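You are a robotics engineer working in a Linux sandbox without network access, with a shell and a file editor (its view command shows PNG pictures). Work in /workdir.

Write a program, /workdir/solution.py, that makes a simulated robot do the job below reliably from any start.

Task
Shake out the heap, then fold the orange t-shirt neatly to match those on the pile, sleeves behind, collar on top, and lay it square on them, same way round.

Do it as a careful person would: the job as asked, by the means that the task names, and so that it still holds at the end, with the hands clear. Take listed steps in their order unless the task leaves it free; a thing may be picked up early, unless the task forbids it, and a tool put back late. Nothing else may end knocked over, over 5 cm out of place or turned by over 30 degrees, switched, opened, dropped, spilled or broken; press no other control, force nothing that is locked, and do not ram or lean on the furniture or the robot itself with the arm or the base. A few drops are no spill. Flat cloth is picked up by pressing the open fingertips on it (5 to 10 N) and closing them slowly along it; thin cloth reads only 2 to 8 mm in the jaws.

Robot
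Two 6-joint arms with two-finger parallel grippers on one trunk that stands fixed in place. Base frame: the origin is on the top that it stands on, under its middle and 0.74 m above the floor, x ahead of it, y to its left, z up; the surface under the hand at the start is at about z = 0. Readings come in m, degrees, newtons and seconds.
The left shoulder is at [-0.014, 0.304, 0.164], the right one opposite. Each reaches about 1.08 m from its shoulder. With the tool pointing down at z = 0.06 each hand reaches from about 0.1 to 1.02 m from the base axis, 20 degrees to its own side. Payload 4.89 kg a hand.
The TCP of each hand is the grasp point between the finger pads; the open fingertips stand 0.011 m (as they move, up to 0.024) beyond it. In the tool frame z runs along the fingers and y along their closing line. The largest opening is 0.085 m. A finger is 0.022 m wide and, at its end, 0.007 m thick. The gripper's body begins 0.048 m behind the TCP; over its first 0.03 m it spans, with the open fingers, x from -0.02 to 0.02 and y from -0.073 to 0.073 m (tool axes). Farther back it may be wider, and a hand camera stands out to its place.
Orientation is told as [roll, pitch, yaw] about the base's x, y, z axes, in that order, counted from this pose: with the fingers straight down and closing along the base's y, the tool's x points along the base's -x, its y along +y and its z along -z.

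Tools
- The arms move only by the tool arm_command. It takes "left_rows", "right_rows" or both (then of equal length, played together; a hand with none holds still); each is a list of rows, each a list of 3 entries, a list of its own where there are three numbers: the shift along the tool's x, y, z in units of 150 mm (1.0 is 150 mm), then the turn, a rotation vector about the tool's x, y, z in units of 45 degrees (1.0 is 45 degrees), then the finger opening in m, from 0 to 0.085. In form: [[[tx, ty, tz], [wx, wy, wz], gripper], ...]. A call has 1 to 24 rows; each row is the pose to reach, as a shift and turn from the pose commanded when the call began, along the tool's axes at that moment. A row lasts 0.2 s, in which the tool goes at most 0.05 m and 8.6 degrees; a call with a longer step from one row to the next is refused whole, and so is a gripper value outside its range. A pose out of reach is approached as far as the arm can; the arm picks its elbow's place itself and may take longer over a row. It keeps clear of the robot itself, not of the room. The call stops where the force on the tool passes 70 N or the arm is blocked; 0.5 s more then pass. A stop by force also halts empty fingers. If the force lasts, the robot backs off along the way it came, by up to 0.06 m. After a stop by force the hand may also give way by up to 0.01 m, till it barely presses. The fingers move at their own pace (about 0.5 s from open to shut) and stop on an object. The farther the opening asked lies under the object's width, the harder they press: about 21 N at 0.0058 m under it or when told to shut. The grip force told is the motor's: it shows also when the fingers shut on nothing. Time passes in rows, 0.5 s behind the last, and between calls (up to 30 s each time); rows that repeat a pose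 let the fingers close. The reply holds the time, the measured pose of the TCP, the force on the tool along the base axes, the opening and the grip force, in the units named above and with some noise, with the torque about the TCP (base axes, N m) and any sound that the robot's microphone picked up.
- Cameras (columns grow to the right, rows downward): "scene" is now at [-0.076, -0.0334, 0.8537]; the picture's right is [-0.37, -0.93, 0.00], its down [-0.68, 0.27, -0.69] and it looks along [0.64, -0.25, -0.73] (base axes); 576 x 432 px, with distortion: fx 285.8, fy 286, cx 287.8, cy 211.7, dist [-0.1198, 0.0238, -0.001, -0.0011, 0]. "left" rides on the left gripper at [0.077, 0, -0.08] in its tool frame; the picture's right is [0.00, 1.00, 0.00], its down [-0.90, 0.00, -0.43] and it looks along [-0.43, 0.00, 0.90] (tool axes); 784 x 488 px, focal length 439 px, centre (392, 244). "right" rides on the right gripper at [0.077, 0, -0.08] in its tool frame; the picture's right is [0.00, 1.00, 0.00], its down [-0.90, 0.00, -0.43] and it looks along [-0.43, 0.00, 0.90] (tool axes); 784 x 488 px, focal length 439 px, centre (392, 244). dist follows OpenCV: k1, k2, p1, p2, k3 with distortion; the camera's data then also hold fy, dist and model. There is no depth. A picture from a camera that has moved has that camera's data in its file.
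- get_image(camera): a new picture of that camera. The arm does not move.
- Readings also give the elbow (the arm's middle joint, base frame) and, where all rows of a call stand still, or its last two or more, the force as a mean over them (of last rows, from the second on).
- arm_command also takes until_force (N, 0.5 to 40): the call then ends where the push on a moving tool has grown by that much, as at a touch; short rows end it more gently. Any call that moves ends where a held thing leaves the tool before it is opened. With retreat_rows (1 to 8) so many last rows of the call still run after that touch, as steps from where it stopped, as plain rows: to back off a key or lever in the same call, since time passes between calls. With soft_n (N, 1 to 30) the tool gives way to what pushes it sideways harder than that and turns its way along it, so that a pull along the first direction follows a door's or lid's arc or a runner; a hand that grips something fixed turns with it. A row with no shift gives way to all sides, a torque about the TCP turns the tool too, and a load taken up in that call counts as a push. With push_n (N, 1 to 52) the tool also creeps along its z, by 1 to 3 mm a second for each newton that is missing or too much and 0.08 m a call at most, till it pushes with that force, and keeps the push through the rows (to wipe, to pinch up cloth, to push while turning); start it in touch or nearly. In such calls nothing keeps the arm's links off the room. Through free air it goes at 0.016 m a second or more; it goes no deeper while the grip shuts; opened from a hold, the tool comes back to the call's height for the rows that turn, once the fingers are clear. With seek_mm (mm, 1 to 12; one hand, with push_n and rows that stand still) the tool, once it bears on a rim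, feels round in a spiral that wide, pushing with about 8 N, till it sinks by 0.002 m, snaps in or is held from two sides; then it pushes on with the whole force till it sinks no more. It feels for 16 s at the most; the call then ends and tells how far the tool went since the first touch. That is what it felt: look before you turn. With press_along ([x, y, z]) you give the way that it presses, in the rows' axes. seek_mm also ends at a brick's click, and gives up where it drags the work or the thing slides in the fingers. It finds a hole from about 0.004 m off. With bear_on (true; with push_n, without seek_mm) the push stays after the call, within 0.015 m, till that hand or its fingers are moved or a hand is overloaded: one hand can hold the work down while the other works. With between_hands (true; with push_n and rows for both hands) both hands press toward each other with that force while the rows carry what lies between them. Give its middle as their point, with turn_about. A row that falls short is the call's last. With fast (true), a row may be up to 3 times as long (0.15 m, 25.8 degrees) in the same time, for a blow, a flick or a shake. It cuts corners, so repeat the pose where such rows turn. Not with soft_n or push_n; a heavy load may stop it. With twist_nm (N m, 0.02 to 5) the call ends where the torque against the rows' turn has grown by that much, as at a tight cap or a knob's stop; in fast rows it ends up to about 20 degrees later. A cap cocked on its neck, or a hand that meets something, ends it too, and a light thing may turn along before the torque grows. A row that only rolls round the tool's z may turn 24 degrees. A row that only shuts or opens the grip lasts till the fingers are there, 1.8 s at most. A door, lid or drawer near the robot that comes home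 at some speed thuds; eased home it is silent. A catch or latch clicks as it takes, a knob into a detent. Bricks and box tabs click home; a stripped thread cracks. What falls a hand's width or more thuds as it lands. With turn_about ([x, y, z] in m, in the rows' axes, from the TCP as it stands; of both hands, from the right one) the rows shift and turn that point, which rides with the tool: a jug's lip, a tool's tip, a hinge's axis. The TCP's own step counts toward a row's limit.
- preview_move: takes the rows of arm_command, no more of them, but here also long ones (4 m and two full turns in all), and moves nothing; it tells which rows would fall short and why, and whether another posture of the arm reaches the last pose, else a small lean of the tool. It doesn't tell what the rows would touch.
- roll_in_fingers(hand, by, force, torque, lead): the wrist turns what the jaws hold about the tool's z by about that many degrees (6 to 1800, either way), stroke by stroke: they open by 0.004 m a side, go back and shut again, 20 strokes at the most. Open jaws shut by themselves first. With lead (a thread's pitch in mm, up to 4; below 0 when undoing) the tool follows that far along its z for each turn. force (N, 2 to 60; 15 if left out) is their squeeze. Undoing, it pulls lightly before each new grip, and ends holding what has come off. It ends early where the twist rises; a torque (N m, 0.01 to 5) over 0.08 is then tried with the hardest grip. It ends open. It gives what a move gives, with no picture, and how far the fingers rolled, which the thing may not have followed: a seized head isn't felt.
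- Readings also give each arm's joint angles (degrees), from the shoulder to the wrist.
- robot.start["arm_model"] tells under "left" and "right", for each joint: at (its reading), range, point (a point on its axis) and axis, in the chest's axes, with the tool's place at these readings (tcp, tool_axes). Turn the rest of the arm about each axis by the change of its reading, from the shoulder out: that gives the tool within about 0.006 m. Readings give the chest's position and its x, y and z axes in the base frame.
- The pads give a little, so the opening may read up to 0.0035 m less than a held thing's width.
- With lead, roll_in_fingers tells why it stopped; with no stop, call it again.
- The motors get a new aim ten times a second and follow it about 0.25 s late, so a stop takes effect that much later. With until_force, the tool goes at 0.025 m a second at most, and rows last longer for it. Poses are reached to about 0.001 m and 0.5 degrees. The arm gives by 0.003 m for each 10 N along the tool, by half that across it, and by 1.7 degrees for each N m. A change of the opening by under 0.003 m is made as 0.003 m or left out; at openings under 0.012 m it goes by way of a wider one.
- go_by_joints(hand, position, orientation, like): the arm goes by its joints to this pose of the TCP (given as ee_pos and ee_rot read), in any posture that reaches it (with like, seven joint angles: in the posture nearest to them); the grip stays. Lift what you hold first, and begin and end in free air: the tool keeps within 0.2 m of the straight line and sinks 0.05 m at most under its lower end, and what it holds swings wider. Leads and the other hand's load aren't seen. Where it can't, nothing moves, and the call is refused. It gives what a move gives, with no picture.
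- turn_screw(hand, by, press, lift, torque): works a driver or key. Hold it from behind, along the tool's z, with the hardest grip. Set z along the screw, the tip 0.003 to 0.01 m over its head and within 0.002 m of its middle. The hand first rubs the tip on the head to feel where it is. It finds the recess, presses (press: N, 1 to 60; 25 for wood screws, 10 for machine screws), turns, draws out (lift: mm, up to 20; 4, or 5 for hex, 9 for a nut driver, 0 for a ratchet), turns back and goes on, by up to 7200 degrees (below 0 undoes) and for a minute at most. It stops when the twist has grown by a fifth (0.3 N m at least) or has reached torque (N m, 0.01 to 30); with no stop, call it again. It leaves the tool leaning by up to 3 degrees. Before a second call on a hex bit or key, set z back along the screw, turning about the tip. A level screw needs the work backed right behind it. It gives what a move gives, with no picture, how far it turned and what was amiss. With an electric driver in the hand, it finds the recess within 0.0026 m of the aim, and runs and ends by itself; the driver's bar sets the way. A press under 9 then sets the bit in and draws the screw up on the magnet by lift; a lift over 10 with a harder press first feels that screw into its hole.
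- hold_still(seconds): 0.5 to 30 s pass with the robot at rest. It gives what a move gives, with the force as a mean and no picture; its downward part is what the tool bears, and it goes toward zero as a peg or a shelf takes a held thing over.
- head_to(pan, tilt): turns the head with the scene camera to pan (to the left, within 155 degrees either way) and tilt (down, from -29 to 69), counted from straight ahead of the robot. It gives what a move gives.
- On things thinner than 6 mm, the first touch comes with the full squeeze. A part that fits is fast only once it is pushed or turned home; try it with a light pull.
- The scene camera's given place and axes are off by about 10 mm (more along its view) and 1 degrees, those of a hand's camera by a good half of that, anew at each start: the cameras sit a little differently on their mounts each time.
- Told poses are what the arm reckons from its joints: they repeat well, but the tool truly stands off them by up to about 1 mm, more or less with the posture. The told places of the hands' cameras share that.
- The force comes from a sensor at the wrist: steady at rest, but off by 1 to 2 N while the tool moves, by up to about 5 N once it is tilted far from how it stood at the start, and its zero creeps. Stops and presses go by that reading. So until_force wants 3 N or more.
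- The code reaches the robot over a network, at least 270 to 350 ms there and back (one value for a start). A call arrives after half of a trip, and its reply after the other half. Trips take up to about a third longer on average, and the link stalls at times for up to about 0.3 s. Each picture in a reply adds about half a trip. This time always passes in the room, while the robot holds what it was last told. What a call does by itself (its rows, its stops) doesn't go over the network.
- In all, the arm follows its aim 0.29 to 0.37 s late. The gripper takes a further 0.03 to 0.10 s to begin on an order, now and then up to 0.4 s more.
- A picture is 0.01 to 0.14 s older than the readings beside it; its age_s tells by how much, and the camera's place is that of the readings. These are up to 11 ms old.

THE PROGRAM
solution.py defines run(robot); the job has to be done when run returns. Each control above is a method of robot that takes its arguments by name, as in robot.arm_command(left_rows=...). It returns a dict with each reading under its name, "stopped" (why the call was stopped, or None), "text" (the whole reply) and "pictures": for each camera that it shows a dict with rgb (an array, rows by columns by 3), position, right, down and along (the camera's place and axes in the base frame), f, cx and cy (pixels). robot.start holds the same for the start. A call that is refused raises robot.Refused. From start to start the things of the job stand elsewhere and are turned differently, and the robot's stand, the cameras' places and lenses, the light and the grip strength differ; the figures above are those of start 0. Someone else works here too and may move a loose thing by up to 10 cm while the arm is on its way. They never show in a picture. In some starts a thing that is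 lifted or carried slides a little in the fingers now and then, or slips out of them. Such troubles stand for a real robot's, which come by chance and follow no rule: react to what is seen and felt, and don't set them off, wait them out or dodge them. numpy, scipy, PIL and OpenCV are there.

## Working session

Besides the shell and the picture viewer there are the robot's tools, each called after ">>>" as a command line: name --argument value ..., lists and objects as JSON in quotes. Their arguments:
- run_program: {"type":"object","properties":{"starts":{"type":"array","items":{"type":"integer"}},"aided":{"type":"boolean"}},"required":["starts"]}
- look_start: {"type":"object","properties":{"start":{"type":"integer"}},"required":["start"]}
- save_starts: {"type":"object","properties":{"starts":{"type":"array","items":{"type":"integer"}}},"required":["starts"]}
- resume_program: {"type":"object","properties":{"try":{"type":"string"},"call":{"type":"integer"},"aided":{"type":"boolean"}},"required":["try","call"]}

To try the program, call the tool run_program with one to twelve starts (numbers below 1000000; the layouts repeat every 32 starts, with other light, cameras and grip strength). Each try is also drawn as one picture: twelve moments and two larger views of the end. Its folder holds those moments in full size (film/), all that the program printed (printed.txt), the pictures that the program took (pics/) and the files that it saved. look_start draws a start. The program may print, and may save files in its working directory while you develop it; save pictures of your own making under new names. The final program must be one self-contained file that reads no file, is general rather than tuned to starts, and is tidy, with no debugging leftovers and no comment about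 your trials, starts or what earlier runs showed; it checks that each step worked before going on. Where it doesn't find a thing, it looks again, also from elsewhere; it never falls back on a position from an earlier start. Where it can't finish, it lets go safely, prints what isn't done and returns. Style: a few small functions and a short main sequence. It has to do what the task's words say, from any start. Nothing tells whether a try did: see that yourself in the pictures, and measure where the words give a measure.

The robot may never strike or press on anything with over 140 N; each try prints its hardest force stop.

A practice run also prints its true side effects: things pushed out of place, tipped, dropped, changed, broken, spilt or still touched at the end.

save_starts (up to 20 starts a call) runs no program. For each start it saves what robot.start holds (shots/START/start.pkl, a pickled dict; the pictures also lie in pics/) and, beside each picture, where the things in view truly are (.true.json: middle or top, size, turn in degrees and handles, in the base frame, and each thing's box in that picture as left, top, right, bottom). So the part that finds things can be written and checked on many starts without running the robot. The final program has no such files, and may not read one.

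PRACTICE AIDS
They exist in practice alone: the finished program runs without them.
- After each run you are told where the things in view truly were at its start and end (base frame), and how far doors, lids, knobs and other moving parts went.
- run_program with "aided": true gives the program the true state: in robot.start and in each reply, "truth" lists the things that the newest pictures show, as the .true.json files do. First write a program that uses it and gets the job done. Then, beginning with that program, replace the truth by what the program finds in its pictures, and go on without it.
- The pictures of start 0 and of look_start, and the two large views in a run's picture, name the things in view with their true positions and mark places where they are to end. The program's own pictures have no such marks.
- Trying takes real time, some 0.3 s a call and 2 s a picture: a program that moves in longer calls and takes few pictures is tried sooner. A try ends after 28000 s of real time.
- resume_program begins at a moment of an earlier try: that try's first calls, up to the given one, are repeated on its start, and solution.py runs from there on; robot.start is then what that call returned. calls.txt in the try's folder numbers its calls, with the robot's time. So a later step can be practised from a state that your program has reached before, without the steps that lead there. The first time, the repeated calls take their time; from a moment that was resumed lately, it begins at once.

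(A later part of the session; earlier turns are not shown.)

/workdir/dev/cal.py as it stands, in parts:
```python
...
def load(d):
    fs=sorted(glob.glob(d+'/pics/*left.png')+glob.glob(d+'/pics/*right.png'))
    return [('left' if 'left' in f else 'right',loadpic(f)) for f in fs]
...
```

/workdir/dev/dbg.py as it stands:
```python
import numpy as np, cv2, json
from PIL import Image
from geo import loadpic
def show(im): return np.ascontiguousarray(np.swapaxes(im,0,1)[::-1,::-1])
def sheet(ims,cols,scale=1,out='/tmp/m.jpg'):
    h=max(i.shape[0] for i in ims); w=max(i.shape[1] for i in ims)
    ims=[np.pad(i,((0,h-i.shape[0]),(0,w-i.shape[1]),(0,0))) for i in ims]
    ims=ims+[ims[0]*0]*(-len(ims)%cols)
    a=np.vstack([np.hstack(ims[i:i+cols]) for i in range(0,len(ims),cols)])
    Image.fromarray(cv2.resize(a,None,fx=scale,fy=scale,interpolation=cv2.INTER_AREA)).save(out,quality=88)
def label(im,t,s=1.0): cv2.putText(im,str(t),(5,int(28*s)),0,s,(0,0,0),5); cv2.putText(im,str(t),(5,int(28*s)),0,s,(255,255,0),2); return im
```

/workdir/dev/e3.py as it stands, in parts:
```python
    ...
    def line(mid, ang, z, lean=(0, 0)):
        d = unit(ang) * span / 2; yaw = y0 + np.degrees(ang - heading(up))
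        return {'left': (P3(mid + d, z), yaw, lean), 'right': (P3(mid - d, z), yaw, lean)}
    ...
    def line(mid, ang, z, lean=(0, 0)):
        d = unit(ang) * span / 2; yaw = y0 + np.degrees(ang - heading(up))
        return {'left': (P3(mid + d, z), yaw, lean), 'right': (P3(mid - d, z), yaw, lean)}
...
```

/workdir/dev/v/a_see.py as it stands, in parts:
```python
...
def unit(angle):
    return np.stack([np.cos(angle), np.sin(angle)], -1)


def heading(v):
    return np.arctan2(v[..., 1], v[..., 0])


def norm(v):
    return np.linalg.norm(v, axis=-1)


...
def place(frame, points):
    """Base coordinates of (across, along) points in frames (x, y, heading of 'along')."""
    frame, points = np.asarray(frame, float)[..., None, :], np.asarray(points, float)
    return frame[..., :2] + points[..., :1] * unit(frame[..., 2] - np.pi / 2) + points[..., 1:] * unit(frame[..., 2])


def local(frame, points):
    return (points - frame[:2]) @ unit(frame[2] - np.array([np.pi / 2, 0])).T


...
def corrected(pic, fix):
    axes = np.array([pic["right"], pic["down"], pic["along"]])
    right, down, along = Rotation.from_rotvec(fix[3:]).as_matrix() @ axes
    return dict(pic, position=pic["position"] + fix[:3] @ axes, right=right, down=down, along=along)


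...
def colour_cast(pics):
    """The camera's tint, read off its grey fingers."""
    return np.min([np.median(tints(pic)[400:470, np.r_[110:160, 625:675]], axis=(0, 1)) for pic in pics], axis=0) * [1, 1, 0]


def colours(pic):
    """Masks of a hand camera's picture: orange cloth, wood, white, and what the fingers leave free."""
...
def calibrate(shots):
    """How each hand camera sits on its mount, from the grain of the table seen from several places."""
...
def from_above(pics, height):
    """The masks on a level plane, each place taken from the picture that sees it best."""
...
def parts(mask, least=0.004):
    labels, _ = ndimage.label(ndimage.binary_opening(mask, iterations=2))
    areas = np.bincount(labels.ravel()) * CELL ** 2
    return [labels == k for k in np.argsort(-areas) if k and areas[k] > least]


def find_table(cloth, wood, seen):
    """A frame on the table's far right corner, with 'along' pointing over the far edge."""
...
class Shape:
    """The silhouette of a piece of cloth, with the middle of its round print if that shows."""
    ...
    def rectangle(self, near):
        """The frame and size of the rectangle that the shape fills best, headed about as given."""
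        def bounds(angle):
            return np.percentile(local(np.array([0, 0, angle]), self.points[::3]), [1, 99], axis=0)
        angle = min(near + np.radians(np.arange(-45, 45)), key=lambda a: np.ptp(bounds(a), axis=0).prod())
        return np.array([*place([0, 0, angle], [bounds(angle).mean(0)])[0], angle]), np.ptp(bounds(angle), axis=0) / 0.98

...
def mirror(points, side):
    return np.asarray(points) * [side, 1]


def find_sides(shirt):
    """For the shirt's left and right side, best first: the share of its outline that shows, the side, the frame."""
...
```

```bash
cd /workdir; cat dev/e3.py | head -150; cat runs/006_start4/printed.txt | head -50
```

```text
import os
from PIL import Image
def startno(): return int(os.getcwd().split('start')[-1].split('_')[0])
def P3(p, z): return np.array([p[0], p[1], z])
def uv(c, u, v): return (c.hi - [v, u]) @ c.tax
def view(c, tag):
    mid = uv(c, .4, .3)
    keys = {'left': np.append(c.settle('left', P3(mid + [0, .14], .47), 90, (0, 10)), .085), 'right': np.append(c.settle('right', P3(mid - [0, .1], .47), -90, (0, -10)), .085)}
    c.move(keys)
    rs = [c.robot.get_image(camera=h) for h in HANDS]
    pics = [r['pictures'][h] for r, h in zip(rs, HANDS)]
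    cloth, rgb = mosaic(pics)
    c.n = getattr(c, 'n', 0) + 1
    t = c.robot.get_image(camera='scene').get('truth')
    c.t = [x for x in t if x['name'] == 'orange t-shirt'][0]
    c.pile = [x for x in t if 'folded' in x['name']] or getattr(c, 'pile', [])
    Image.fromarray(np.ascontiguousarray(np.swapaxes(rgb, 0, 1)[::-1, ::-1])).save(f'top{c.n:02d}_{tag}.png')
    c.log('view', tag); print('   ', {k: c.t[k] for k in ('own_corners', 'neck', 'top_z', 'lies_open')})
    found = blobs(cloth)
    return min(found, key=lambda b: norm(GRID[b].mean(0) - c.t['centre'][:2]))
def pick_yaw(closing, near=-30):
    y = np.degrees(heading(closing)) - 90
    return near + (y - near + 90) % 180 - 90
def pinch(c, grips, w=.04, mode='push', thick=.003, hover=.05):
    P = {h: c.settle(h, P3(g[0], thick), g[1], level=True) if len(g) < 3 else np.array([*g[0], thick, g[1], *g[2]]) for h, g in grips.items()}
    c.move({h: [*c.settle(h, P[h][:3] + [0, 0, hover + .08], P[h][3], P[h][4:6]), w] for h in P}, {h: c.settle(h, P[h][:3] + [0, 0, hover], P[h][3], P[h][4:6]) for h in P})
    for h in P: P[h][2] += .011 * np.sin(np.radians(norm(P[h][4:6])))
    if mode == 'push':
        c.move({h: P[h] for h in P}); c.log('down')
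        c.play({h: [[*c.pose(h), w], [*c.pose(h), 0]] for h in P}, push_n=7)
    else:
        for h in P: P[h][2] -= .0045
        c.move({h: P[h] for h in P}); c.log('down')
        c.move({h: [*P[h] + [0, 0, .001, 0, 0, 0], 0] for h in P})
    c.log('pinched')
def carry(c, *steps, **kw):
    c.move(*[{h: c.settle(h, *a) for h, a in s.items()} for s in steps], **kw)
def release(c, hands, w=.03):
    P = {h: c.pose(h) for h in hands}
    c.move({h: [*P[h], w] for h in P}, *[{h: c.settle(h, P[h][:3] - tool_axes(P[h])[:, 2] * .04 + [0, 0, z], P[h][3], P[h][4:6]) for h in P} for z in (0, .07)]); c.log('released')
def frame(t):
    q = np.array(t['own_corners'])[:, :2]; hem = (q[0] + q[1]) / 2; up = np.array(t['neck'])[:2] - hem; up /= norm(up)
    return hem, up, np.array([up[1], -up[0]])
def snap(c, *cams):
    for k in cams: c.robot.get_image(camera=k)
F = .1075
def pile_frame(c):
    pc, pa = (np.array(c.pile[0]['centre'][:2]), np.radians(c.pile[0]['yaw'] - 90)) if c.pile else (uv(c, .76, .17), heading(c.tax[0]))
    pup = unit(pa); pout = np.array([pup[1], -pup[0]])
    return pa, pup, pout, lambda a, b: pc + pout * a + pup * b
def finish(c, pat):
    view(c, 'end')
    c.move({'right': c.home['right'] + [0, 0, 0, -45, 0, 0], 'left': c.settle('left', P3(pat(0, 0) - [.0, 0], .3), 0)}); snap(c, 'left')
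    print('pile', c.pile)

def under(c, v):
    mode = ['push', 'pos', 'push'][v]; w = [.04, .04, .03][v]; back = [0, 30, 30][v]; H = [.2, .2, .42][v]
    view(c, 'start')
    hem, up, rt = frame(c.t)
    gl, gr = hem + rt * F + up * .463, hem + rt * F + up * .014
    y0 = pick_yaw(rt, -45)
    pinch(c, {'left': (gl, y0), 'right': (gr, y0)}, w, mode)
    snap(c, 'left', 'right')
    span = .455; U, V = -c.tax[1], -c.tax[0]
    def line(mid, ang, z, lean=(0, 0)):
        d = unit(ang) * span / 2; yaw = y0 + np.degrees(ang - heading(up))
        return {'left': (P3(mid + d, z), yaw, lean), 'right': (P3(mid - d, z), yaw, lean)}
    a0, a1 = heading(up), heading(U)
    if H < .3: carry(c, line((gl + gr) / 2 - rt * .02 + up * .01, a0, .08), line(uv(c, .34, .36), a1, H))
    else: carry(c, line((gl + gr) / 2 - rt * .06 + up * .04, a0, .15), line(uv(c, .42, .4), a1, H), line(uv(c, .42, .48), a1, H))
    c.log('hang'); snap(c, 'scene')
    carry(c, line(uv(c, .36, .33), a1, .19), line(uv(c, .36, .15), a1, .07, -V * back), line(uv(c, .36, .07), a1, .014, -V * back)); c.log('laid')
    release(c, HANDS); view(c, 'under1')
    up, rt = U, -V
    q = np.array(c.t['own_corners'])[:, :2]; hc = q[np.argmax(q[:2] @ V)]; nk = np.array(c.t['neck'][:2])
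    up = unit(heading(nk - hc) + np.arctan2(.182, .484)); rt = np.array([up[1], -up[0]]); hem = hc + rt * .182
    at = lambda a, b: hem + rt * a + up * b
    y0 = pick_yaw(rt, -45); B = {'left': .463, 'right': .014}
    pinch(c, {h: (at(-F, B[h]), y0) for h in B}, w, mode)
    keys = lambda path: [{h: (P3(at(a, B[h]), z), y0, -rt * back * s) for h in B} for a, z, s in path]
    carry(c, *keys([(-F + .015, .07, 0), (-F + .07, .15, 0), (-F + .17, .195, 0)])); c.log('hang'); snap(c, 'scene')
    carry(c, *keys([(-F + .18, .17, 0), (-F + .09, .08, 1), (-F - .005, .014, 1)])); c.log('laid')
    release(c, HANDS); blob = view(c, 'under2')
    ab = (GRID[blob] - hem) @ np.array([rt, up]).T
    lo, hi = np.percentile(ab[abs(ab[:, 1] - .24) < .03], [1, 99], axis=0); print('strip', lo, hi)
    pa, pup, pout, pat = pile_frame(c)
    A = {'left': hi[0] - .016, 'right': lo[0] + .016}; S = {'left': 1, 'right': -1}
    y0 = pick_yaw(rt, -45); dy = np.degrees(pa + np.pi - heading(up))
    pinch(c, {h: (at(A[h], .24), y0) for h in A}, .04, mode, thick=.006)
    half = (A['left'] - A['right']) / 2
    def bar(mid, ang, z, lean=0):
        e = unit(ang); r = np.array([e[1], -e[0]])
        return {h: (P3(mid + r * half * S[h], z), y0 + np.degrees(ang - heading(up)), r * S[h] * 12 - e * lean) for h in A}
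    m = at((lo[0] + hi[0]) / 2, .24); a0 = heading(up); a1 = pa + np.pi
    carry(c, bar(m, a0, .3), bar(m * .5 + pat(0, -.13) * .5, (a0 + a1) / 2, .31), bar(pat(0, -.14), a1, .31)); c.log('over pile'); snap(c, 'scene')
    carry(c, bar(pat(0, -.08), a1, .25, 10), bar(pat(0, .05), a1, .12, 30), bar(pat(0, .118), a1, .06, 35)); c.log('placed')
    release(c, HANDS); finish(c, pat)

def flat(c, v):
    mode = ['push', 'pos', 'pos'][v]; w = [.04, .05, .03][v]; back = [0, 40, 20][v]
    view(c, 'start')
    hem, up, rt = frame(c.t)
    gl, gr = hem + rt * F + up * .463, hem + rt * F + up * .014
    y0 = pick_yaw(rt, -45)
    pinch(c, {'left': (gl, y0), 'right': (gr, y0)}, w, mode)
    snap(c, 'left', 'right')
    span = .455
    U, V = -c.tax[1], -c.tax[0]
    def line(mid, ang, z, lean=(0, 0)):
        d = unit(ang) * span / 2; yaw = y0 + np.degrees(ang - heading(up))
        return {'left': (P3(mid + d, z), yaw, lean), 'right': (P3(mid - d, z), yaw, lean)}
    a0, a1 = heading(up), heading(-V)
    carry(c, line((gl + gr) / 2 - rt * .08 + up * .06, a0, .15), line(uv(c, .42, .36), a0, .42), line(uv(c, .35, .32), (a0 + a1) / 2, .42), line(uv(c, .21, .28), a1, .42)); c.log('hang')
    snap(c, 'scene')
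    carry(c, line(uv(c, .3, .28), a1, .34), line(uv(c, .56, .28), a1, .08, U * back), line(uv(c, .63, .28), a1, .014, U * back)); c.log('laid')
    release(c, HANDS); view(c, 'flip')
    q = np.array(c.t['own_corners'])[:, :2]
    k = np.argmin(q[:2] @ U); hc = q[k]; st = q[2 + np.argmin(q[2:] @ U)]
    d = st - hc
    ang = heading(d) + np.arctan2(.093, .387); up = unit(ang); out = np.array([up[1], -up[0]])
    hem = hc - out * .182
    at = lambda a, b: hem + out * a + up * b
    y0 = pick_yaw(out, 45)
    G = {'left': (.255, .368), 'right': (.167, .016)}
    pinch(c, {h: (at(*G[h]), y0) for h in G}, w, mode)
    keys = []
    for s in np.radians([30, 60, 90, 120, 150, 180]):
        keys.append({h: (P3(at(F - .005 + (a - F + .005) * np.cos(s), b), .014 + .85 * (a - F) * np.sin(s)), y0, -out * back * max(0, s / np.pi * 2 - 1)) for h, (a, b) in G.items()})
    carry(c, *keys); c.log('folded')
    release(c, HANDS); view(c, 'side')
    y0 = np.degrees(heading(up))
    Y = {'left': y0 - 90, 'right': y0 + 90}; A = {'left': -.085, 'right': .085}; L = {h: out * np.sign(A[h]) * 12 for h in A}
    pinch(c, {h: (at(A[h], .462), Y[h], L[h]) for h in HANDS}, w, mode, thick=.005)
    keys = []
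    for b, z, s in [(.43, .07, 0), (.36, .15, 0), (.25, .2, .3), (.14, .14, .7), (.07, .06, 1), (.03, .02, 1)]:
        keys.append({h: (P3(at(A[h], b), z), Y[h], L[h] - up * back * s) for h in HANDS})
    carry(c, *keys); c.log('cross')
    release(c, HANDS); blob = view(c, 'cross')
    ab = (GRID[blob] - hem) @ np.array([out, up]).T
    ab = ab[(abs(ab[:, 0]) < .14) & (abs(ab[:, 1] - .12) < .2)]
    lo, hi = np.percentile(ab, [1, 99], axis=0); print('packet', lo, hi)
    pa, pup, pout, pat = pile_frame(c); dy = np.degrees(pa - ang)
    am = (lo[0] + hi[0]) / 2
    end = -1 if v == 1 else 1
    bg = hi[1] - .018 if end == 1 else lo[1] + .025
    pinch(c, {h: (at(am + A[h], bg), Y[h], L[h]) for h in A}, max(w, .05), 'push', thick=.012)
    H = .17 if v == 2 else .31
    carry(c, {h: (P3(at(am + A[h], bg - end * .06), .13), Y[h], L[h]) for h in A}, {h: (P3(at(am + A[h], bg - end * H / 2), H), Y[h], L[h]) for h in A}, {h: (P3(pat(A[h], -end * .14), H), Y[h] + dy, L[h]) for h in A}); c.log('over pile')
[   31  14.6] view start | l [ 0.448 -0.027  0.47 ] [90.  0. 10.] F[0.9, -0.9, -0.3] w0.0852 g0.1 r [ 0.448 -0.268  0.469] [-90.   0. -10.] F[0.0, 0.0, -0.4] w0.0852 g0.0 
    {'own_corners': [[0.533, -0.608, 0.002], [0.789, -0.349, 0.003], [0.58, -0.011, 0.003], [0.193, -0.401, 0.003]], 'neck': [0.318, -0.138, 0.002], 'top_z': 0.008, 'lies_open': 1.0}
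[   56  23.6] down | l [ 0.408 -0.076  0.002] [-45.  -0.   0.] F[0.1, -0.5, 0.6] w0.04 g0.0 r [ 0.726 -0.392  0.005] [-45.  -7.   7.] F[0.2, 0.3, -0.1] w0.04 g0.1 
[  208  29.8] pinched | l [ 0.408 -0.077  0.001] [-45.  -0.   0.] F[1.3, -0.8, 7.0] w0.0036 g6.9 r [ 0.727 -0.393  0.004] [-45.  -7.   7.] F[-0.8, 2.4, 6.3] w0.0032 g28.0 
[  425  39.1] hang | l [ 0.757 -0.126  0.42 ] [-135.  -20.   20.] F[-0.4, -1.0, -0.6] w0.0036 g5.8 r [ 0.434 -0.448  0.42 ] [-135.   -0.   -0.] F[1.0, 0.6, 0.0] w0.0032 g28.1 
[  528  44.0] laid | l [0.458 0.168 0.014] [-135.   -0.    0.] F[0.5, -1.2, 0.1] w0.0036 g6.0 r [ 0.136 -0.153  0.014] [-135.   20.  -10.] F[1.2, 0.5, 1.7] w0.0032 g28.7 
[  563  46.2] released | l [0.458 0.167 0.124] [-135.   -0.    0.] F[0.9, -0.3, 0.2] w0.0304 g0.1 r [ 0.15  -0.159  0.121] [-135.   20.  -10.] F[0.7, 0.3, 1.8] w0.03 g0.2 
[  582  54.7] view flip | l [ 0.447 -0.027  0.469] [90.  0. 10.] F[0.2, -0.6, -0.6] w0.0848 g0.0 r [ 0.447 -0.268  0.47 ] [-90.  -0. -10.] F[-0.1, 0.3, 0.0] w0.0852 g0.0 
    {'own_corners': [[0.304, -0.34, 0.002], [0.169, -0.193, 0.008], [0.508, 0.007, 0.009], [0.639, -0.141, 0.004]], 'neck': [0.534, 0.108, 0.002], 'top_z': 0.025, 'lies_open': 0.77}
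[  599  63.7] down | l [ 0.618 -0.136  0.003] [44.  0.  0.] F[0.9, 0.1, 0.8] w0.0404 g0.0 r [ 0.305 -0.319  0.005] [44.  7.  7.] F[0.3, 0.3, 0.8] w0.04 g0.1 
[  747  69.9] pinched | l [ 0.619 -0.136  0.001] [44. -0.  0.] F[0.3, -0.7, 7.3] w0.0036 g6.9 r [ 0.305 -0.319  0.003] [44.  7.  7.] F[-1.0, 0.5, 7.3] w0.0019 g27.8 
[  823  73.4] folded | l [0.405 0.083 0.012] [44.  0. -0.] F[1.0, -0.5, 1.2] w0.0036 g7.1 r [ 0.215 -0.226  0.012] [44.  5.  5.] F[-0.1, 0.1, 1.0] w0.0019 g28.1 
[  863  75.8] released | l [0.405 0.083 0.122] [44.  0. -0.] F[1.5, 0.4, -0.1] w0.0295 g0.1 r [ 0.218 -0.222  0.122] [44.  5.  5.] F[0.2, 0.0, 0.0] w0.03 g0.1 
[  877  81.0] view side | l [ 0.448 -0.027  0.469] [90. -0. 10.] F[0.7, -0.4, -0.4] w0.0852 g0.0 r [ 0.448 -0.267  0.47 ] [-90.   0. -10.] F[0.3, -0.1, -0.1] w0.0852 g0.0 
    {'own_corners': [[0.226, -0.249, 0.01], [0.174, -0.194, 0.008], [0.512, -0.001, 0.01], [0.415, 0.08, 0.025]], 'neck': [0.542, 0.099, 0.002], 'top_z': 0.035, 'lies_open': 0.48}
[  902  93.3] down | l [0.449 0.174 0.007] [-46.  -8.   9.] F[1.0, 0.2, 0.0] w0.04 g0.0 r [0.567 0.052 0.008] [134.   8.  -9.] F[0.8, 0.4, 1.0] w0.04 g0.1 
[  953  95.9] pinched | l [0.45  0.172 0.001] [-46.  -9.   8.] F[-1.3, 0.6, 8.0] w0.0 g21.7 r [0.567 0.053 0.003] [134.   8.  -9.] F[0.4, -0.6, 5.5] w0.0019 g27.9 
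[ 1035 100.2] cross | l [ 0.139 -0.127  0.019] [-46.  -8.   9.] F[0.8, -0.4, 0.6] w0.0 g21.5 r [ 0.256 -0.248  0.018] [134.   8.  -4.] F[0.9, 0.8, 1.2] w0.0019 g27.9 
[ 1064 102.2] released | l [ 0.133 -0.121  0.128] [-46.  -8.   9.] F[0.8, -0.4, -0.6] w0.03 g0.0 r [ 0.261 -0.25   0.127] [134.   8.  -4.] F[0.2, -0.2, 0.6] w0.03 g0.0 
[ 1082 110.7] view cross | l [ 0.447 -0.027  0.47 ] [90.  0. 10.] F[1.1, -0.3, 0.1] w0.0852 g0.0 r [ 0.447 -0.268  0.469] [-90.  -0. -10.] F[-0.1, 0.0, -0.3] w0.0848 g0.1 
    {'own_corners': [[0.204, -0.256, 0.01], [0.16, -0.197, 0.008], [0.294, -0.195, 0.016], [0.232, -0.066, 0.01]], 'neck': [0.318, -0.217, 0.014], 'top_z': 0.052, 'lies_open': 0.27}
packet [-0.09120124 -0.005146  ] [0.11279532 0.23386888]
[ 1104 122.5] down | l [ 0.28  -0.006  0.015] [-46.  -8.   9.] F[0.5, -0.4, 0.3] w0.0504 g0.1 r [ 0.398 -0.127  0.015] [134.   8.  -8.] F[0.5, 0.2, 1.7] w0.0499 g0.1 
[ 1152 125.8] pinched | l [ 0.282 -0.008  0.001] [-46.  -8.   9.] F[-3.1, 3.1, 9.7] w0.0 g20.2 r [ 0.398 -0.127  0.012] [134.   8.  -8.] F[0.8, -0.6, 6.5] w0.0016 g27.9 
[ 1203 130.1] over pile | l [0.125 0.14  0.307] [-45.  -9.   9.] F[1.2, -0.1, -0.1] w0.0 g20.5 r [0.245 0.019 0.308] [135.   9.  -9.] F[0.3, -0.3, 0.4] w0.0016 g28.1 
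[ 1244 133.6] placed | l [0.297 0.315 0.06 ] [-45.  20.  37.] F[0.8, -0.9, -1.0] w0.0 g20.1 r [0.42  0.194 0.061] [135.  37.  19.] F[0.5, 0.5, 3.9] w0.0016 g27.7 
[ 1261 135.8] released | l [0.31  0.338 0.16 ] [-45.  20.  37.] F[0.6, -0.7, -0.9] w0.04 g0.1 r [0.444 0.206 0.162] [135.  31.   9.] F[0.5, 0.3, 3.0] w0.0396 g0.0 
[ 1276 144.9] view end | l [ 0.447 -0.027  0.469] [90.  0. 10.] F[0.5, 0.3, 0.2] w0.0852 g0.0 r [ 0.446 -0.267  0.47 ] [-90.  -0. -10.] F[0.5, 0.4, -0.3] w0.0848 g0.0 
    {'own_corners': [[0.259, -0.133, 0.01], [0.188, -0.13, 0.007], [0.34, 0.042, 0.049], [0.197, -0.043, 0.018]], 'neck': [0.363, 0.083, 0.019], 'top_z': 0.083, 'lies_open': 0.26}
pile []
.
.
.
.
.
.
.
.
.
.
.
.
.
.
.
.
.
.
.
.
```

```bash
mkdir -p /tmp/t && cd /workdir && cat > dev/lib.py <<'EOF'
import sys, json, glob, os, numpy as np, types
from PIL import Image
sys.path[:0]=['/workdir','/workdir/dev']
def load_src(parts=('a_see','b_arm','c_cell','d_task','y_var')):
    m=types.ModuleType('S'); src=''.join(open(f'/workdir/dev/v/{p}.py').read() for p in parts)
    open('/tmp/t/S_src.py','w').write(src)
    exec(compile(src,'/tmp/t/S_src.py','exec'),m.__dict__); return m
def pic(path):
    d=json.load(open(path[:-4]+'.json')); d={k:np.array(v) if isinstance(v,list) else v for k,v in d.items()}
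    d['rgb']=np.array(Image.open(path).convert('RGB')); return d
def handpics(run):
    fs=sorted(f for f in glob.glob(run+'/pics/*.png') if 'scene' not in f)
    return [('left' if 'left' in os.path.basename(f) else 'right',pic(f),f) for f in fs]
EOF
cat > /tmp/t/p1.py <<'EOF'
import sys; sys.path.insert(0,'/workdir/dev')
from lib import *; import time, pickle, cv2
from dbg import *
S=load_src(); np.set_printoptions(precision=3,suppress=True,linewidth=200)
out={}
for n in (4,7,8,10,11,23,6,12,19,13,20,27):
    hp=handpics(f'/workdir/runs/006_start{n}'); t=time.time()
    cast={h:S.colour_cast([p for hh,p,_ in hp[:8] if hh==h]) for h in S.HANDS}
    shots=[(h,dict(p,cast=cast[h])) for h,p,_ in hp]
    fix=S.calibrate(shots[:8]); t1=time.time()-t
    pics=[(h,S.corrected(p,fix[h])) for h,p in shots]
    cloth,wood,_,seen=S.from_above([p for _,p in pics[6:8]],0.0)
    table=S.find_table(cloth,wood,seen)
    cloth,_,white,_=S.from_above([p for _,p in pics[:8]],S.PILE_TOP)
    shapes=[S.Shape(m,white) for m in S.parts(cloth,0.02)]
    tr=json.load(open(f'/workdir/shots/{n}/pics/000_scene.true.json'))['things']
    pile=[x for x in tr if 'folded' in x['name']]
    print(n,f'{t1:.1f}s {time.time()-t:.1f}s table',table[:2],np.degrees(table[2]).round(1),'far',(table[:2]@S.unit(table[2])).round(3),'end',(table[:2]@S.unit(table[2]-np.pi/2)).round(3))
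    for s in shapes:
        print('    shape',round(s.area,3),s.centre,s.emblem)
        if s.emblem is not None and s.area<.08:
            f,sz=s.rectangle(S.heading(s.emblem-s.centre)); print('       rect',f[:2],np.degrees(f[2]).round(1),sz)
    print('    true pile',[(x['centre'],x['yaw']-90) for x in pile])
    out[n]=dict(pics=pics,table=table,pile=pile)
pickle.dump(out,open('/tmp/t/b3.pkl','wb'))
EOF
python3 /tmp/t/p1.py
```

```text
4 0.9s 3.6s table [ 0.916 -0.227] 45.5 far 0.48 end 0.813
    shape 0.174 [ 0.478 -0.299] [ 0.43  -0.251]
    shape 0.032 [0.289 0.168] [0.31  0.215]
       rect [0.278 0.174] 48.0 [0.184 0.226]
    true pile []
7 0.8s 3.3s table [ 0.913 -0.228] 45.0 far 0.485 end 0.807
    shape 0.178 [ 0.461 -0.302] [ 0.416 -0.254]
    shape 0.039 [0.276 0.184] [0.306 0.223]
       rect [0.268 0.186] 44.5 [0.199 0.221]
    true pile [([0.265, 0.192, 0.031], 44.0), ([0.261, 0.185, 0.01], 41.0)]
8 0.7s 3.1s table [ 0.911 -0.23 ] 45.0 far 0.481 end 0.807
    shape 0.174 [ 0.465 -0.3  ] [ 0.42  -0.251]
    shape 0.034 [0.257 0.169] [0.279 0.218]
       rect [0.249 0.176] 49.4 [0.19  0.216]
    true pile [([0.24, 0.186, 0.031], 49.0), ([0.237, 0.173, 0.01], 46.0)]
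10 0.9s 3.5s table [ 0.914 -0.229] 45.0 far 0.484 end 0.809
    shape 0.18 [ 0.455 -0.317] [ 0.407 -0.264]
    shape 0.038 [0.293 0.165] [0.325 0.201]
       rect [0.286 0.168] 39.7 [0.196 0.22 ]
    true pile [([0.282, 0.173, 0.031], 39.0)]
11 0.8s 3.4s table [ 0.915 -0.23 ] 45.0 far 0.484 end 0.81
    shape 0.179 [ 0.458 -0.307] [ 0.412 -0.256]
    shape 0.033 [0.274 0.186] [0.294 0.238]
       rect [0.264 0.194] 50.9 [0.19  0.217]
    true pile [([0.255, 0.205, 0.031], 52.0), ([0.253, 0.189, 0.01], 49.0)]
23 0.8s 3.4s table [ 0.915 -0.231] 45.0 far 0.484 end 0.81
    shape 0.177 [ 0.461 -0.319] [ 0.414 -0.268]
    shape 0.024 [0.28  0.177] [0.306 0.234]
       rect [0.271 0.187] 55.3 [0.172 0.242]
    true pile [([0.245, 0.207, 0.031], 42.0), ([0.239, 0.2, 0.01], 39.0)]
6 0.9s 3.7s table [ 0.877 -0.194] 45.0 far 0.483 end 0.757
    shape 0.037 [0.227 0.214] [0.255 0.25 ]
       rect [0.215 0.216] 41.7 [0.199 0.219]
    shape 0.027 [ 0.447 -0.114] None
    true pile [([0.213, 0.223, 0.031], 41.0), ([0.206, 0.217, 0.01], 38.0)]
12 1.0s 3.6s table [ 0.914 -0.229] 45.0 far 0.484 end 0.808
    shape 0.026 [ 0.484 -0.161] None
    shape 0.023 [0.277 0.171] None
    true pile [([0.247, 0.208, 0.031], 51.0), ([0.245, 0.193, 0.01], 49.0)]
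19 0.9s 3.5s table [ 0.879 -0.198] 45.0 far 0.482 end 0.761
    shape 0.036 [0.239 0.192] [0.264 0.246]
       rect [0.237 0.201] 51.1 [0.196 0.215]
    shape 0.027 [ 0.459 -0.132] None
    true pile []
13 1.0s 3.6s table [ 0.915 -0.23 ] 45.0 far 0.485 end 0.81
    shape 0.037 [0.284 0.177] [0.311 0.217]
       rect [0.276 0.179] 47.6 [0.193 0.223]
    shape 0.025 [ 0.485 -0.16 ] None
    true pile [([0.271, 0.189, 0.031], 44.0), ([0.266, 0.181, 0.01], 42.0)]
20 0.9s 3.2s table [ 0.949 -0.268] 45.0 far 0.482 end 0.86
    shape 0.03 [0.303 0.152] [0.32  0.194]
       rect [0.285 0.158] 43.1 [0.191 0.225]
    shape 0.027 [ 0.53  -0.193] None
    true pile [([0.277, 0.172, 0.031], 39.0), ([0.269, 0.167, 0.01], 37.0)]
27 1.0s 3.2s table [ 0.914 -0.231] 45.0 far 0.483 end 0.809
    shape 0.037 [0.267 0.158] [0.296 0.204]
       rect [0.261 0.163] 46.5 [0.194 0.217]
    shape 0.027 [ 0.494 -0.156] None
    true pile [([0.256, 0.171, 0.031], 47.0), ([0.253, 0.162, 0.01], 44.0)]
```

```bash
cd /workdir && cat > /tmp/t/p2.py <<'EOF'
import sys; sys.path.insert(0,'/workdir/dev')
from lib import *; import time, pickle, cv2
from dbg import *
S=load_src(); D=pickle.load(open('/tmp/t/b3.pkl','rb'))
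def rgb_top(pics, height):
    GRID=S.GRID; best = np.zeros(GRID.shape[:2]); out = np.zeros((*best.shape, 3), 'u1')
    for pic in pics:
        rays = np.dstack([GRID, np.full(best.shape, height)]) - pic['position']; d = np.maximum(rays @ pic['along'], 1e-3)
        u, v = ((pic[c] + pic['f'] * (rays @ pic[x]) / d).astype('f4') for c, x in (('cx', 'right'), ('cy', 'down')))
        w = cv2.remap(S.colours(pic)[3].astype('f4'), u, v, 1) / (1 + S.norm(rays[..., :2]))
        out[w > best] = cv2.remap(pic['rgb'], u, v, 1)[w > best]; best = np.maximum(best, w)
    return out
ims=[]
for n in (7,23,12):
    pics=[p for _,p in D[n]['pics']]
    im=rgb_top(pics[:8],0.041); cloth,_,white,_=S.from_above(pics[:8],0.041)
    cs,_=cv2.findContours(cloth.astype('u1'),0,1); cv2.drawContours(im,cs,-1,(0,255,0),1)
    ims.append(label(show(im)[130:560,100:600].copy(),n))
for n in (7,23,12): ims.append(cv2.resize(D[n]['pics'][6][1]['rgb'],(500,311)))
sheet(ims,3,1.1)
EOF
python3 /tmp/t/p2.py
```

```text
(no output)
```

View /tmp/m.jpg

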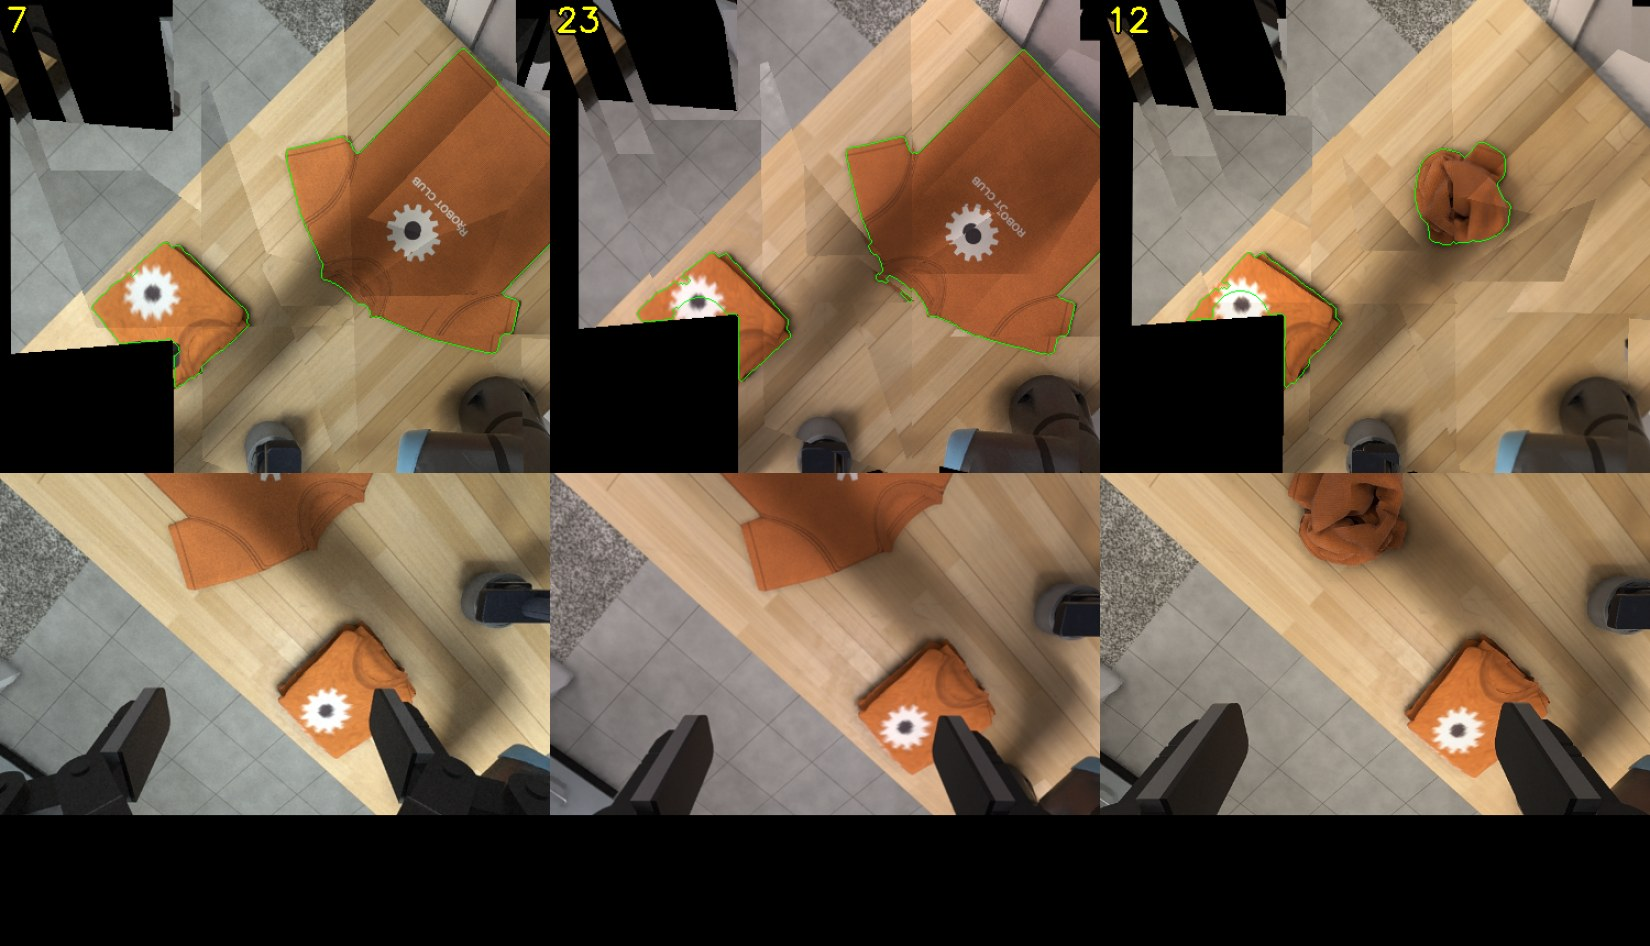

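```bash
cd /workdir && cat >> dev/lib.py <<'EOF'
import cv2
def rgb_top(S, pics, height):
    GRID=S.GRID; best = np.zeros(GRID.shape[:2]); out = np.zeros((*best.shape, 3), 'u1')
    for pic in pics:
        rays = np.dstack([GRID, np.full(best.shape, height)]) - pic['position']; d = np.maximum(rays @ pic['along'], 1e-3)
        u, v = ((pic[c] + pic['f'] * (rays @ pic[x]) / d).astype('f4') for c, x in (('cx', 'right'), ('cy', 'down')))
        w = cv2.remap(S.colours(pic)[3].astype('f4'), u, v, 1) / (1 + S.norm(rays[..., :2]))
        out[w > best] = cv2.remap(pic['rgb'], u, v, 1)[w > best]; best = np.maximum(best, w)
    return out
def px(S,p): return np.round((np.asarray(p)-S.CORNER)/S.CELL).astype('i4')
EOF
cat > /tmp/t/p3.py <<'EOF'
import sys; sys.path.insert(0,'/workdir/dev')
from lib import *; import time, pickle, cv2
from dbg import *
S=load_src(); D=pickle.load(open('/tmp/t/b3.pkl','rb')); np.set_printoptions(precision=3,suppress=True)
ims=[]
for n in map(int,sys.argv[1:]):
    ov=[p for _,p in D[n]['pics'] if p['position'][2]>.55]
    for k in range(0,len(ov)-1,2):
        pics=ov[k:k+2]; im=rgb_top(S,pics,.006); cloth,wood,white,_=S.from_above(pics,.006)
        tr=json.load(open(f'/workdir/shots/{n}/pics/000_scene.true.json'))['things']
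        pc=np.array([.26,.19]); m=S.parts(cloth&(S.norm(S.GRID-pc)>.15))
        if not m: continue
        sh=S.Shape(m[0],white); t=time.time(); sides=S.find_sides(sh); t=time.time()-t
        cs,_=cv2.findContours(m[0].astype('u1'),0,1); cv2.drawContours(im,cs,-1,(0,255,0),1)
        for (share,side,f),col in zip(sides,((255,0,255),(0,255,255))):
            if share>.5: cv2.polylines(im,[px(S,S.place(f,S.mirror(S.OPEN_SIDE,side)))],False,col,1)
        if sh.emblem is not None: cv2.circle(im,px(S,sh.emblem),4,(255,0,0),-1)
        ims.append(label(show(im)[90:530,140:680].copy(),f'{n} A{sh.area:.3f} '+' '.join(f'{s:.2f}({d})' for s,d,_ in sides),.8))
        if k==0: print(n,f'{t:.2f}s',[(round(s,2),d,f[:2],np.degrees(f[2]).round(1)) for s,d,f in sides], None if sh.emblem is None else S.local(sides[0][2],sh.emblem))
sheet(ims,5,.7)
EOF
python3 /tmp/t/p3.py 4 7 8 23
```

```text
4 0.59s [(np.float64(1.0), -1, array([ 0.662, -0.477]), np.float64(135.6)), (np.float64(1.0), 1, array([ 0.661, -0.479]), np.float64(135.3))] [-0.     0.324]
7 0.47s [(np.float64(1.0), -1, array([ 0.65, -0.48]), np.float64(135.8)), (np.float64(1.0), 1, array([ 0.648, -0.482]), np.float64(135.5))] [-0.     0.323]
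8 0.50s [(np.float64(1.0), -1, array([ 0.647, -0.482]), np.float64(134.2)), (np.float64(1.0), 1, array([ 0.644, -0.486]), np.float64(133.9))] [-0.001  0.322]
23 0.52s [(np.float64(1.0), -1, array([ 0.644, -0.497]), np.float64(135.1)), (np.float64(1.0), 1, array([ 0.642, -0.5  ]), np.float64(134.9))] [-0.     0.323]
```

View /tmp/m.jpg

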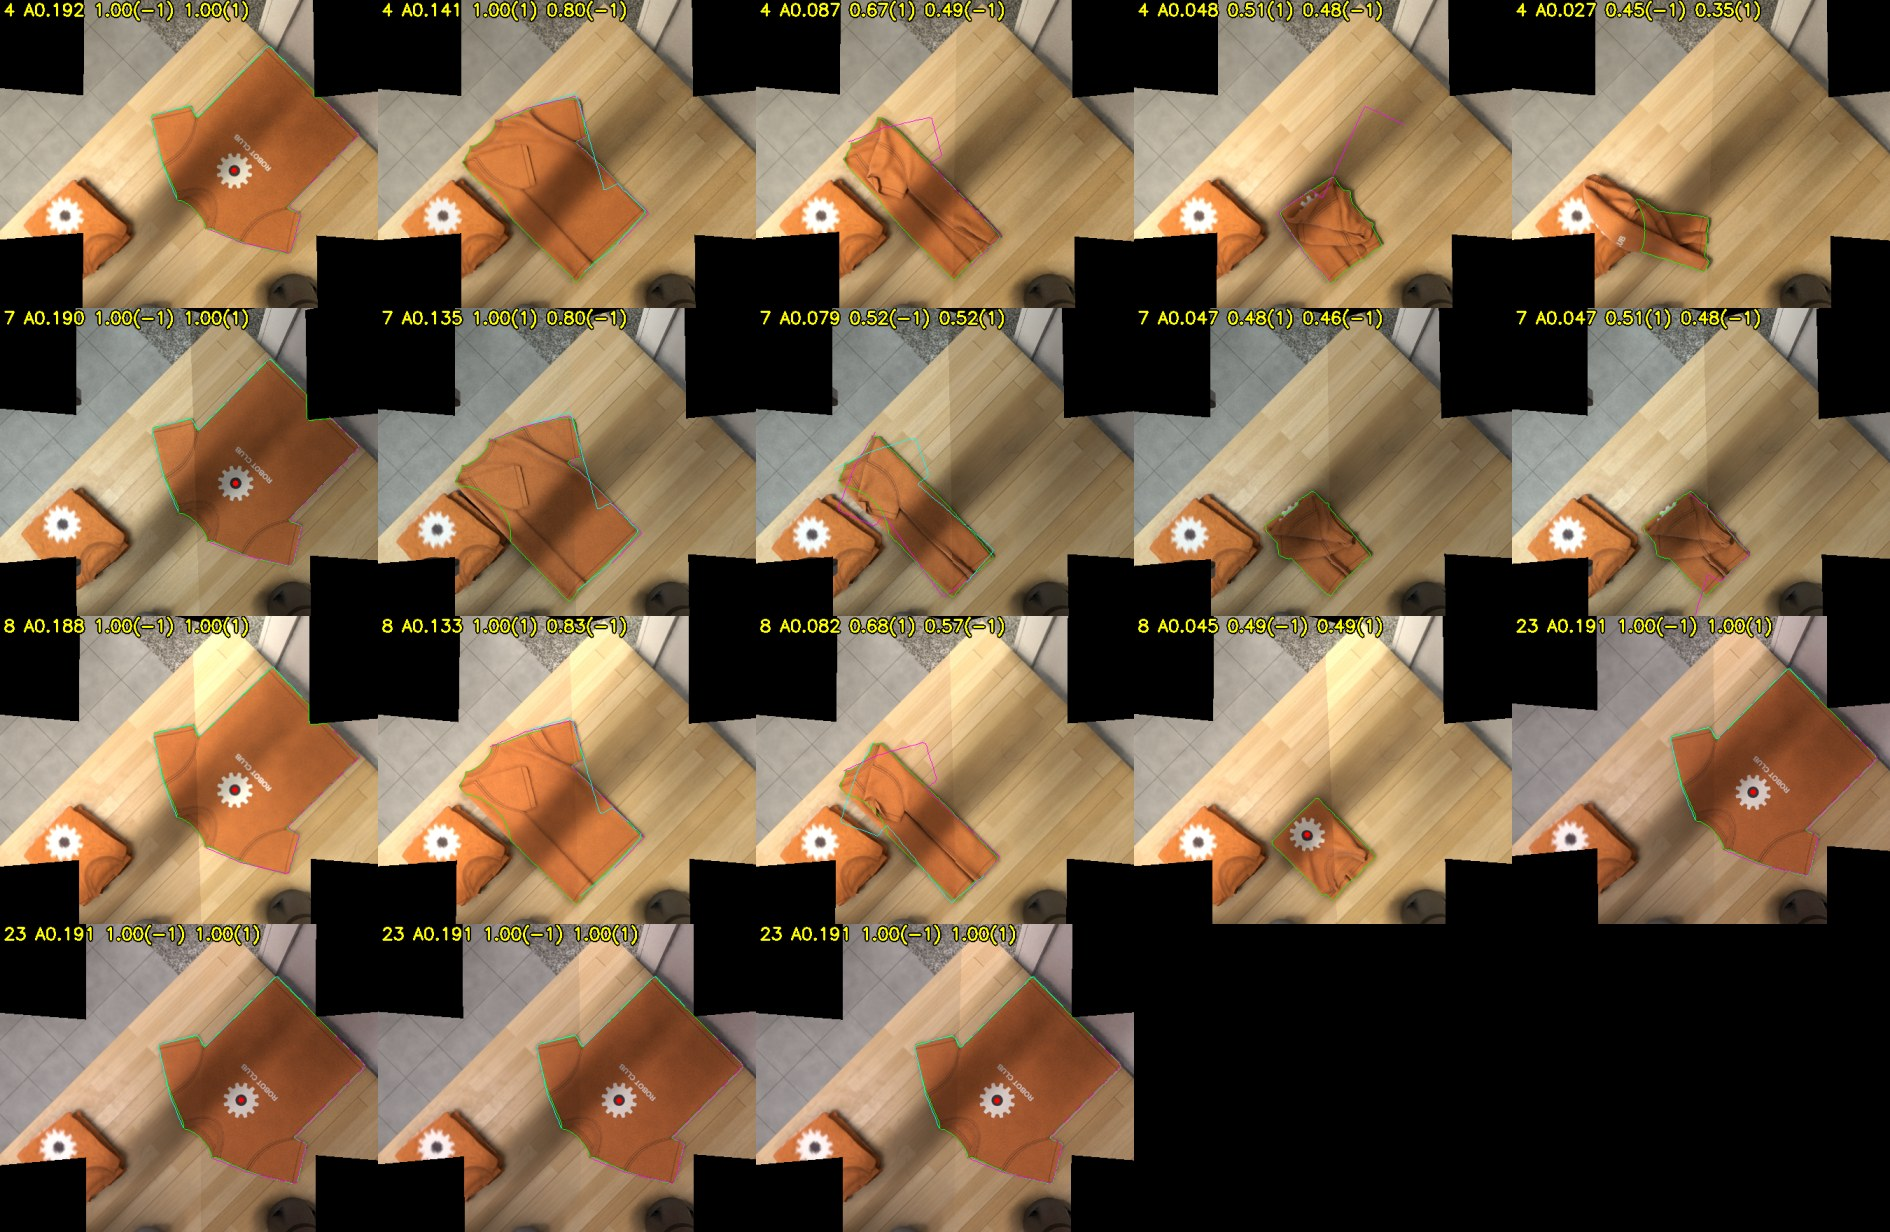

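```bash
cd /workdir && python3 /tmp/t/p3.py 6 12 19 13 20 27 >/dev/null; cp /tmp/m.jpg /tmp/m2.jpg; cat > /tmp/t/p4.py <<'EOF'
import sys; sys.path.insert(0,'/workdir/dev')
from lib import *; import time, pickle, cv2
from dbg import *
S=load_src(); D=pickle.load(open('/tmp/t/b3.pkl','rb')); np.set_printoptions(precision=3,suppress=True,linewidth=200)
ims=[]
for n in (4,7,8):
    ov=[p for _,p in D[n]['pics'] if p['position'][2]>.55]
    for k in (2,4,6):
        pics=ov[k:k+2]; im=rgb_top(S,pics,.006); cloth,wood,white,_=S.from_above(pics,.006)
        m=S.parts(cloth&(S.norm(S.GRID-[.24,.2])>.15)); sh=S.Shape(m[0],white)
        if k==2: f=S.find_sides(sh)[0][2]
        ab=S.local(f,sh.points)
        print(n,k,[np.percentile(ab[abs(ab[:,1]-b)<.01,0],[.5,99.5]) for b in (.03,.12,.2,.3,.42) if (abs(ab[:,1]-b)<.01).any()], 'b',np.percentile(ab[abs(ab[:,0]-.06)<.02,1],[.5,99.5]))
        # resample in the shirt frame
        A,B=np.meshgrid(np.arange(-.2,.32,.001),np.arange(.55,-.05,-.001)); P=(S.place(f,np.stack([A,B],-1).reshape(-1,2)).reshape(*A.shape,2)-S.CORNER)/S.CELL
        o=cv2.remap(im,P[...,0].astype('f4'),P[...,1].astype('f4'),1)
        for a in (-.1075,.1075): cv2.line(o,(int((a+.2)*1000),0),(int((a+.2)*1000),600),(0,0,255))
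        ims.append(o)
sheet(ims,5,.7)
EOF
python3 /tmp/t/p4.py
```

```text
4 2 [array([-0.103,  0.179]), array([-0.101,  0.182]), array([-0.102,  0.184]), array([-0.099,  0.23 ]), array([-0.091,  0.22 ])] b [0.012 0.49 ]
4 4 [array([-0.101,  0.083]), array([-0.098,  0.087]), array([-0.097,  0.088]), array([-0.091,  0.091]), array([-0.081,  0.094])] b [0.008 0.486]
4 6 [array([-0.108,  0.087]), array([-0.097,  0.097]), array([-0.083,  0.111])] b [-0.014  0.233]
7 2 [array([-0.103,  0.177]), array([-0.101,  0.182]), array([-0.099,  0.183]), array([-0.08 ,  0.232]), array([-0.083,  0.221])] b [0.012 0.491]
7 4 [array([-0.086,  0.082]), array([-0.085,  0.089]), array([-0.085,  0.094]), array([-0.08 ,  0.093]), array([-0.08 ,  0.094])] b [0.009 0.484]
7 6 [array([-0.085,  0.085]), array([-0.084,  0.092]), array([-0.099,  0.101])] b [0.013 0.265]
8 2 [array([-0.092,  0.178]), array([-0.09 ,  0.181]), array([-0.09 ,  0.182]), array([-0.087,  0.231]), array([-0.082,  0.223])] b [0.011 0.487]
8 4 [array([-0.083,  0.091]), array([-0.081,  0.094]), array([-0.083,  0.095]), array([-0.08 ,  0.094]), array([-0.079,  0.095])] b [0.007 0.485]
8 6 [array([-0.083,  0.094]), array([-0.088,  0.097]), array([-0.087,  0.097])] b [0.013 0.252]
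```

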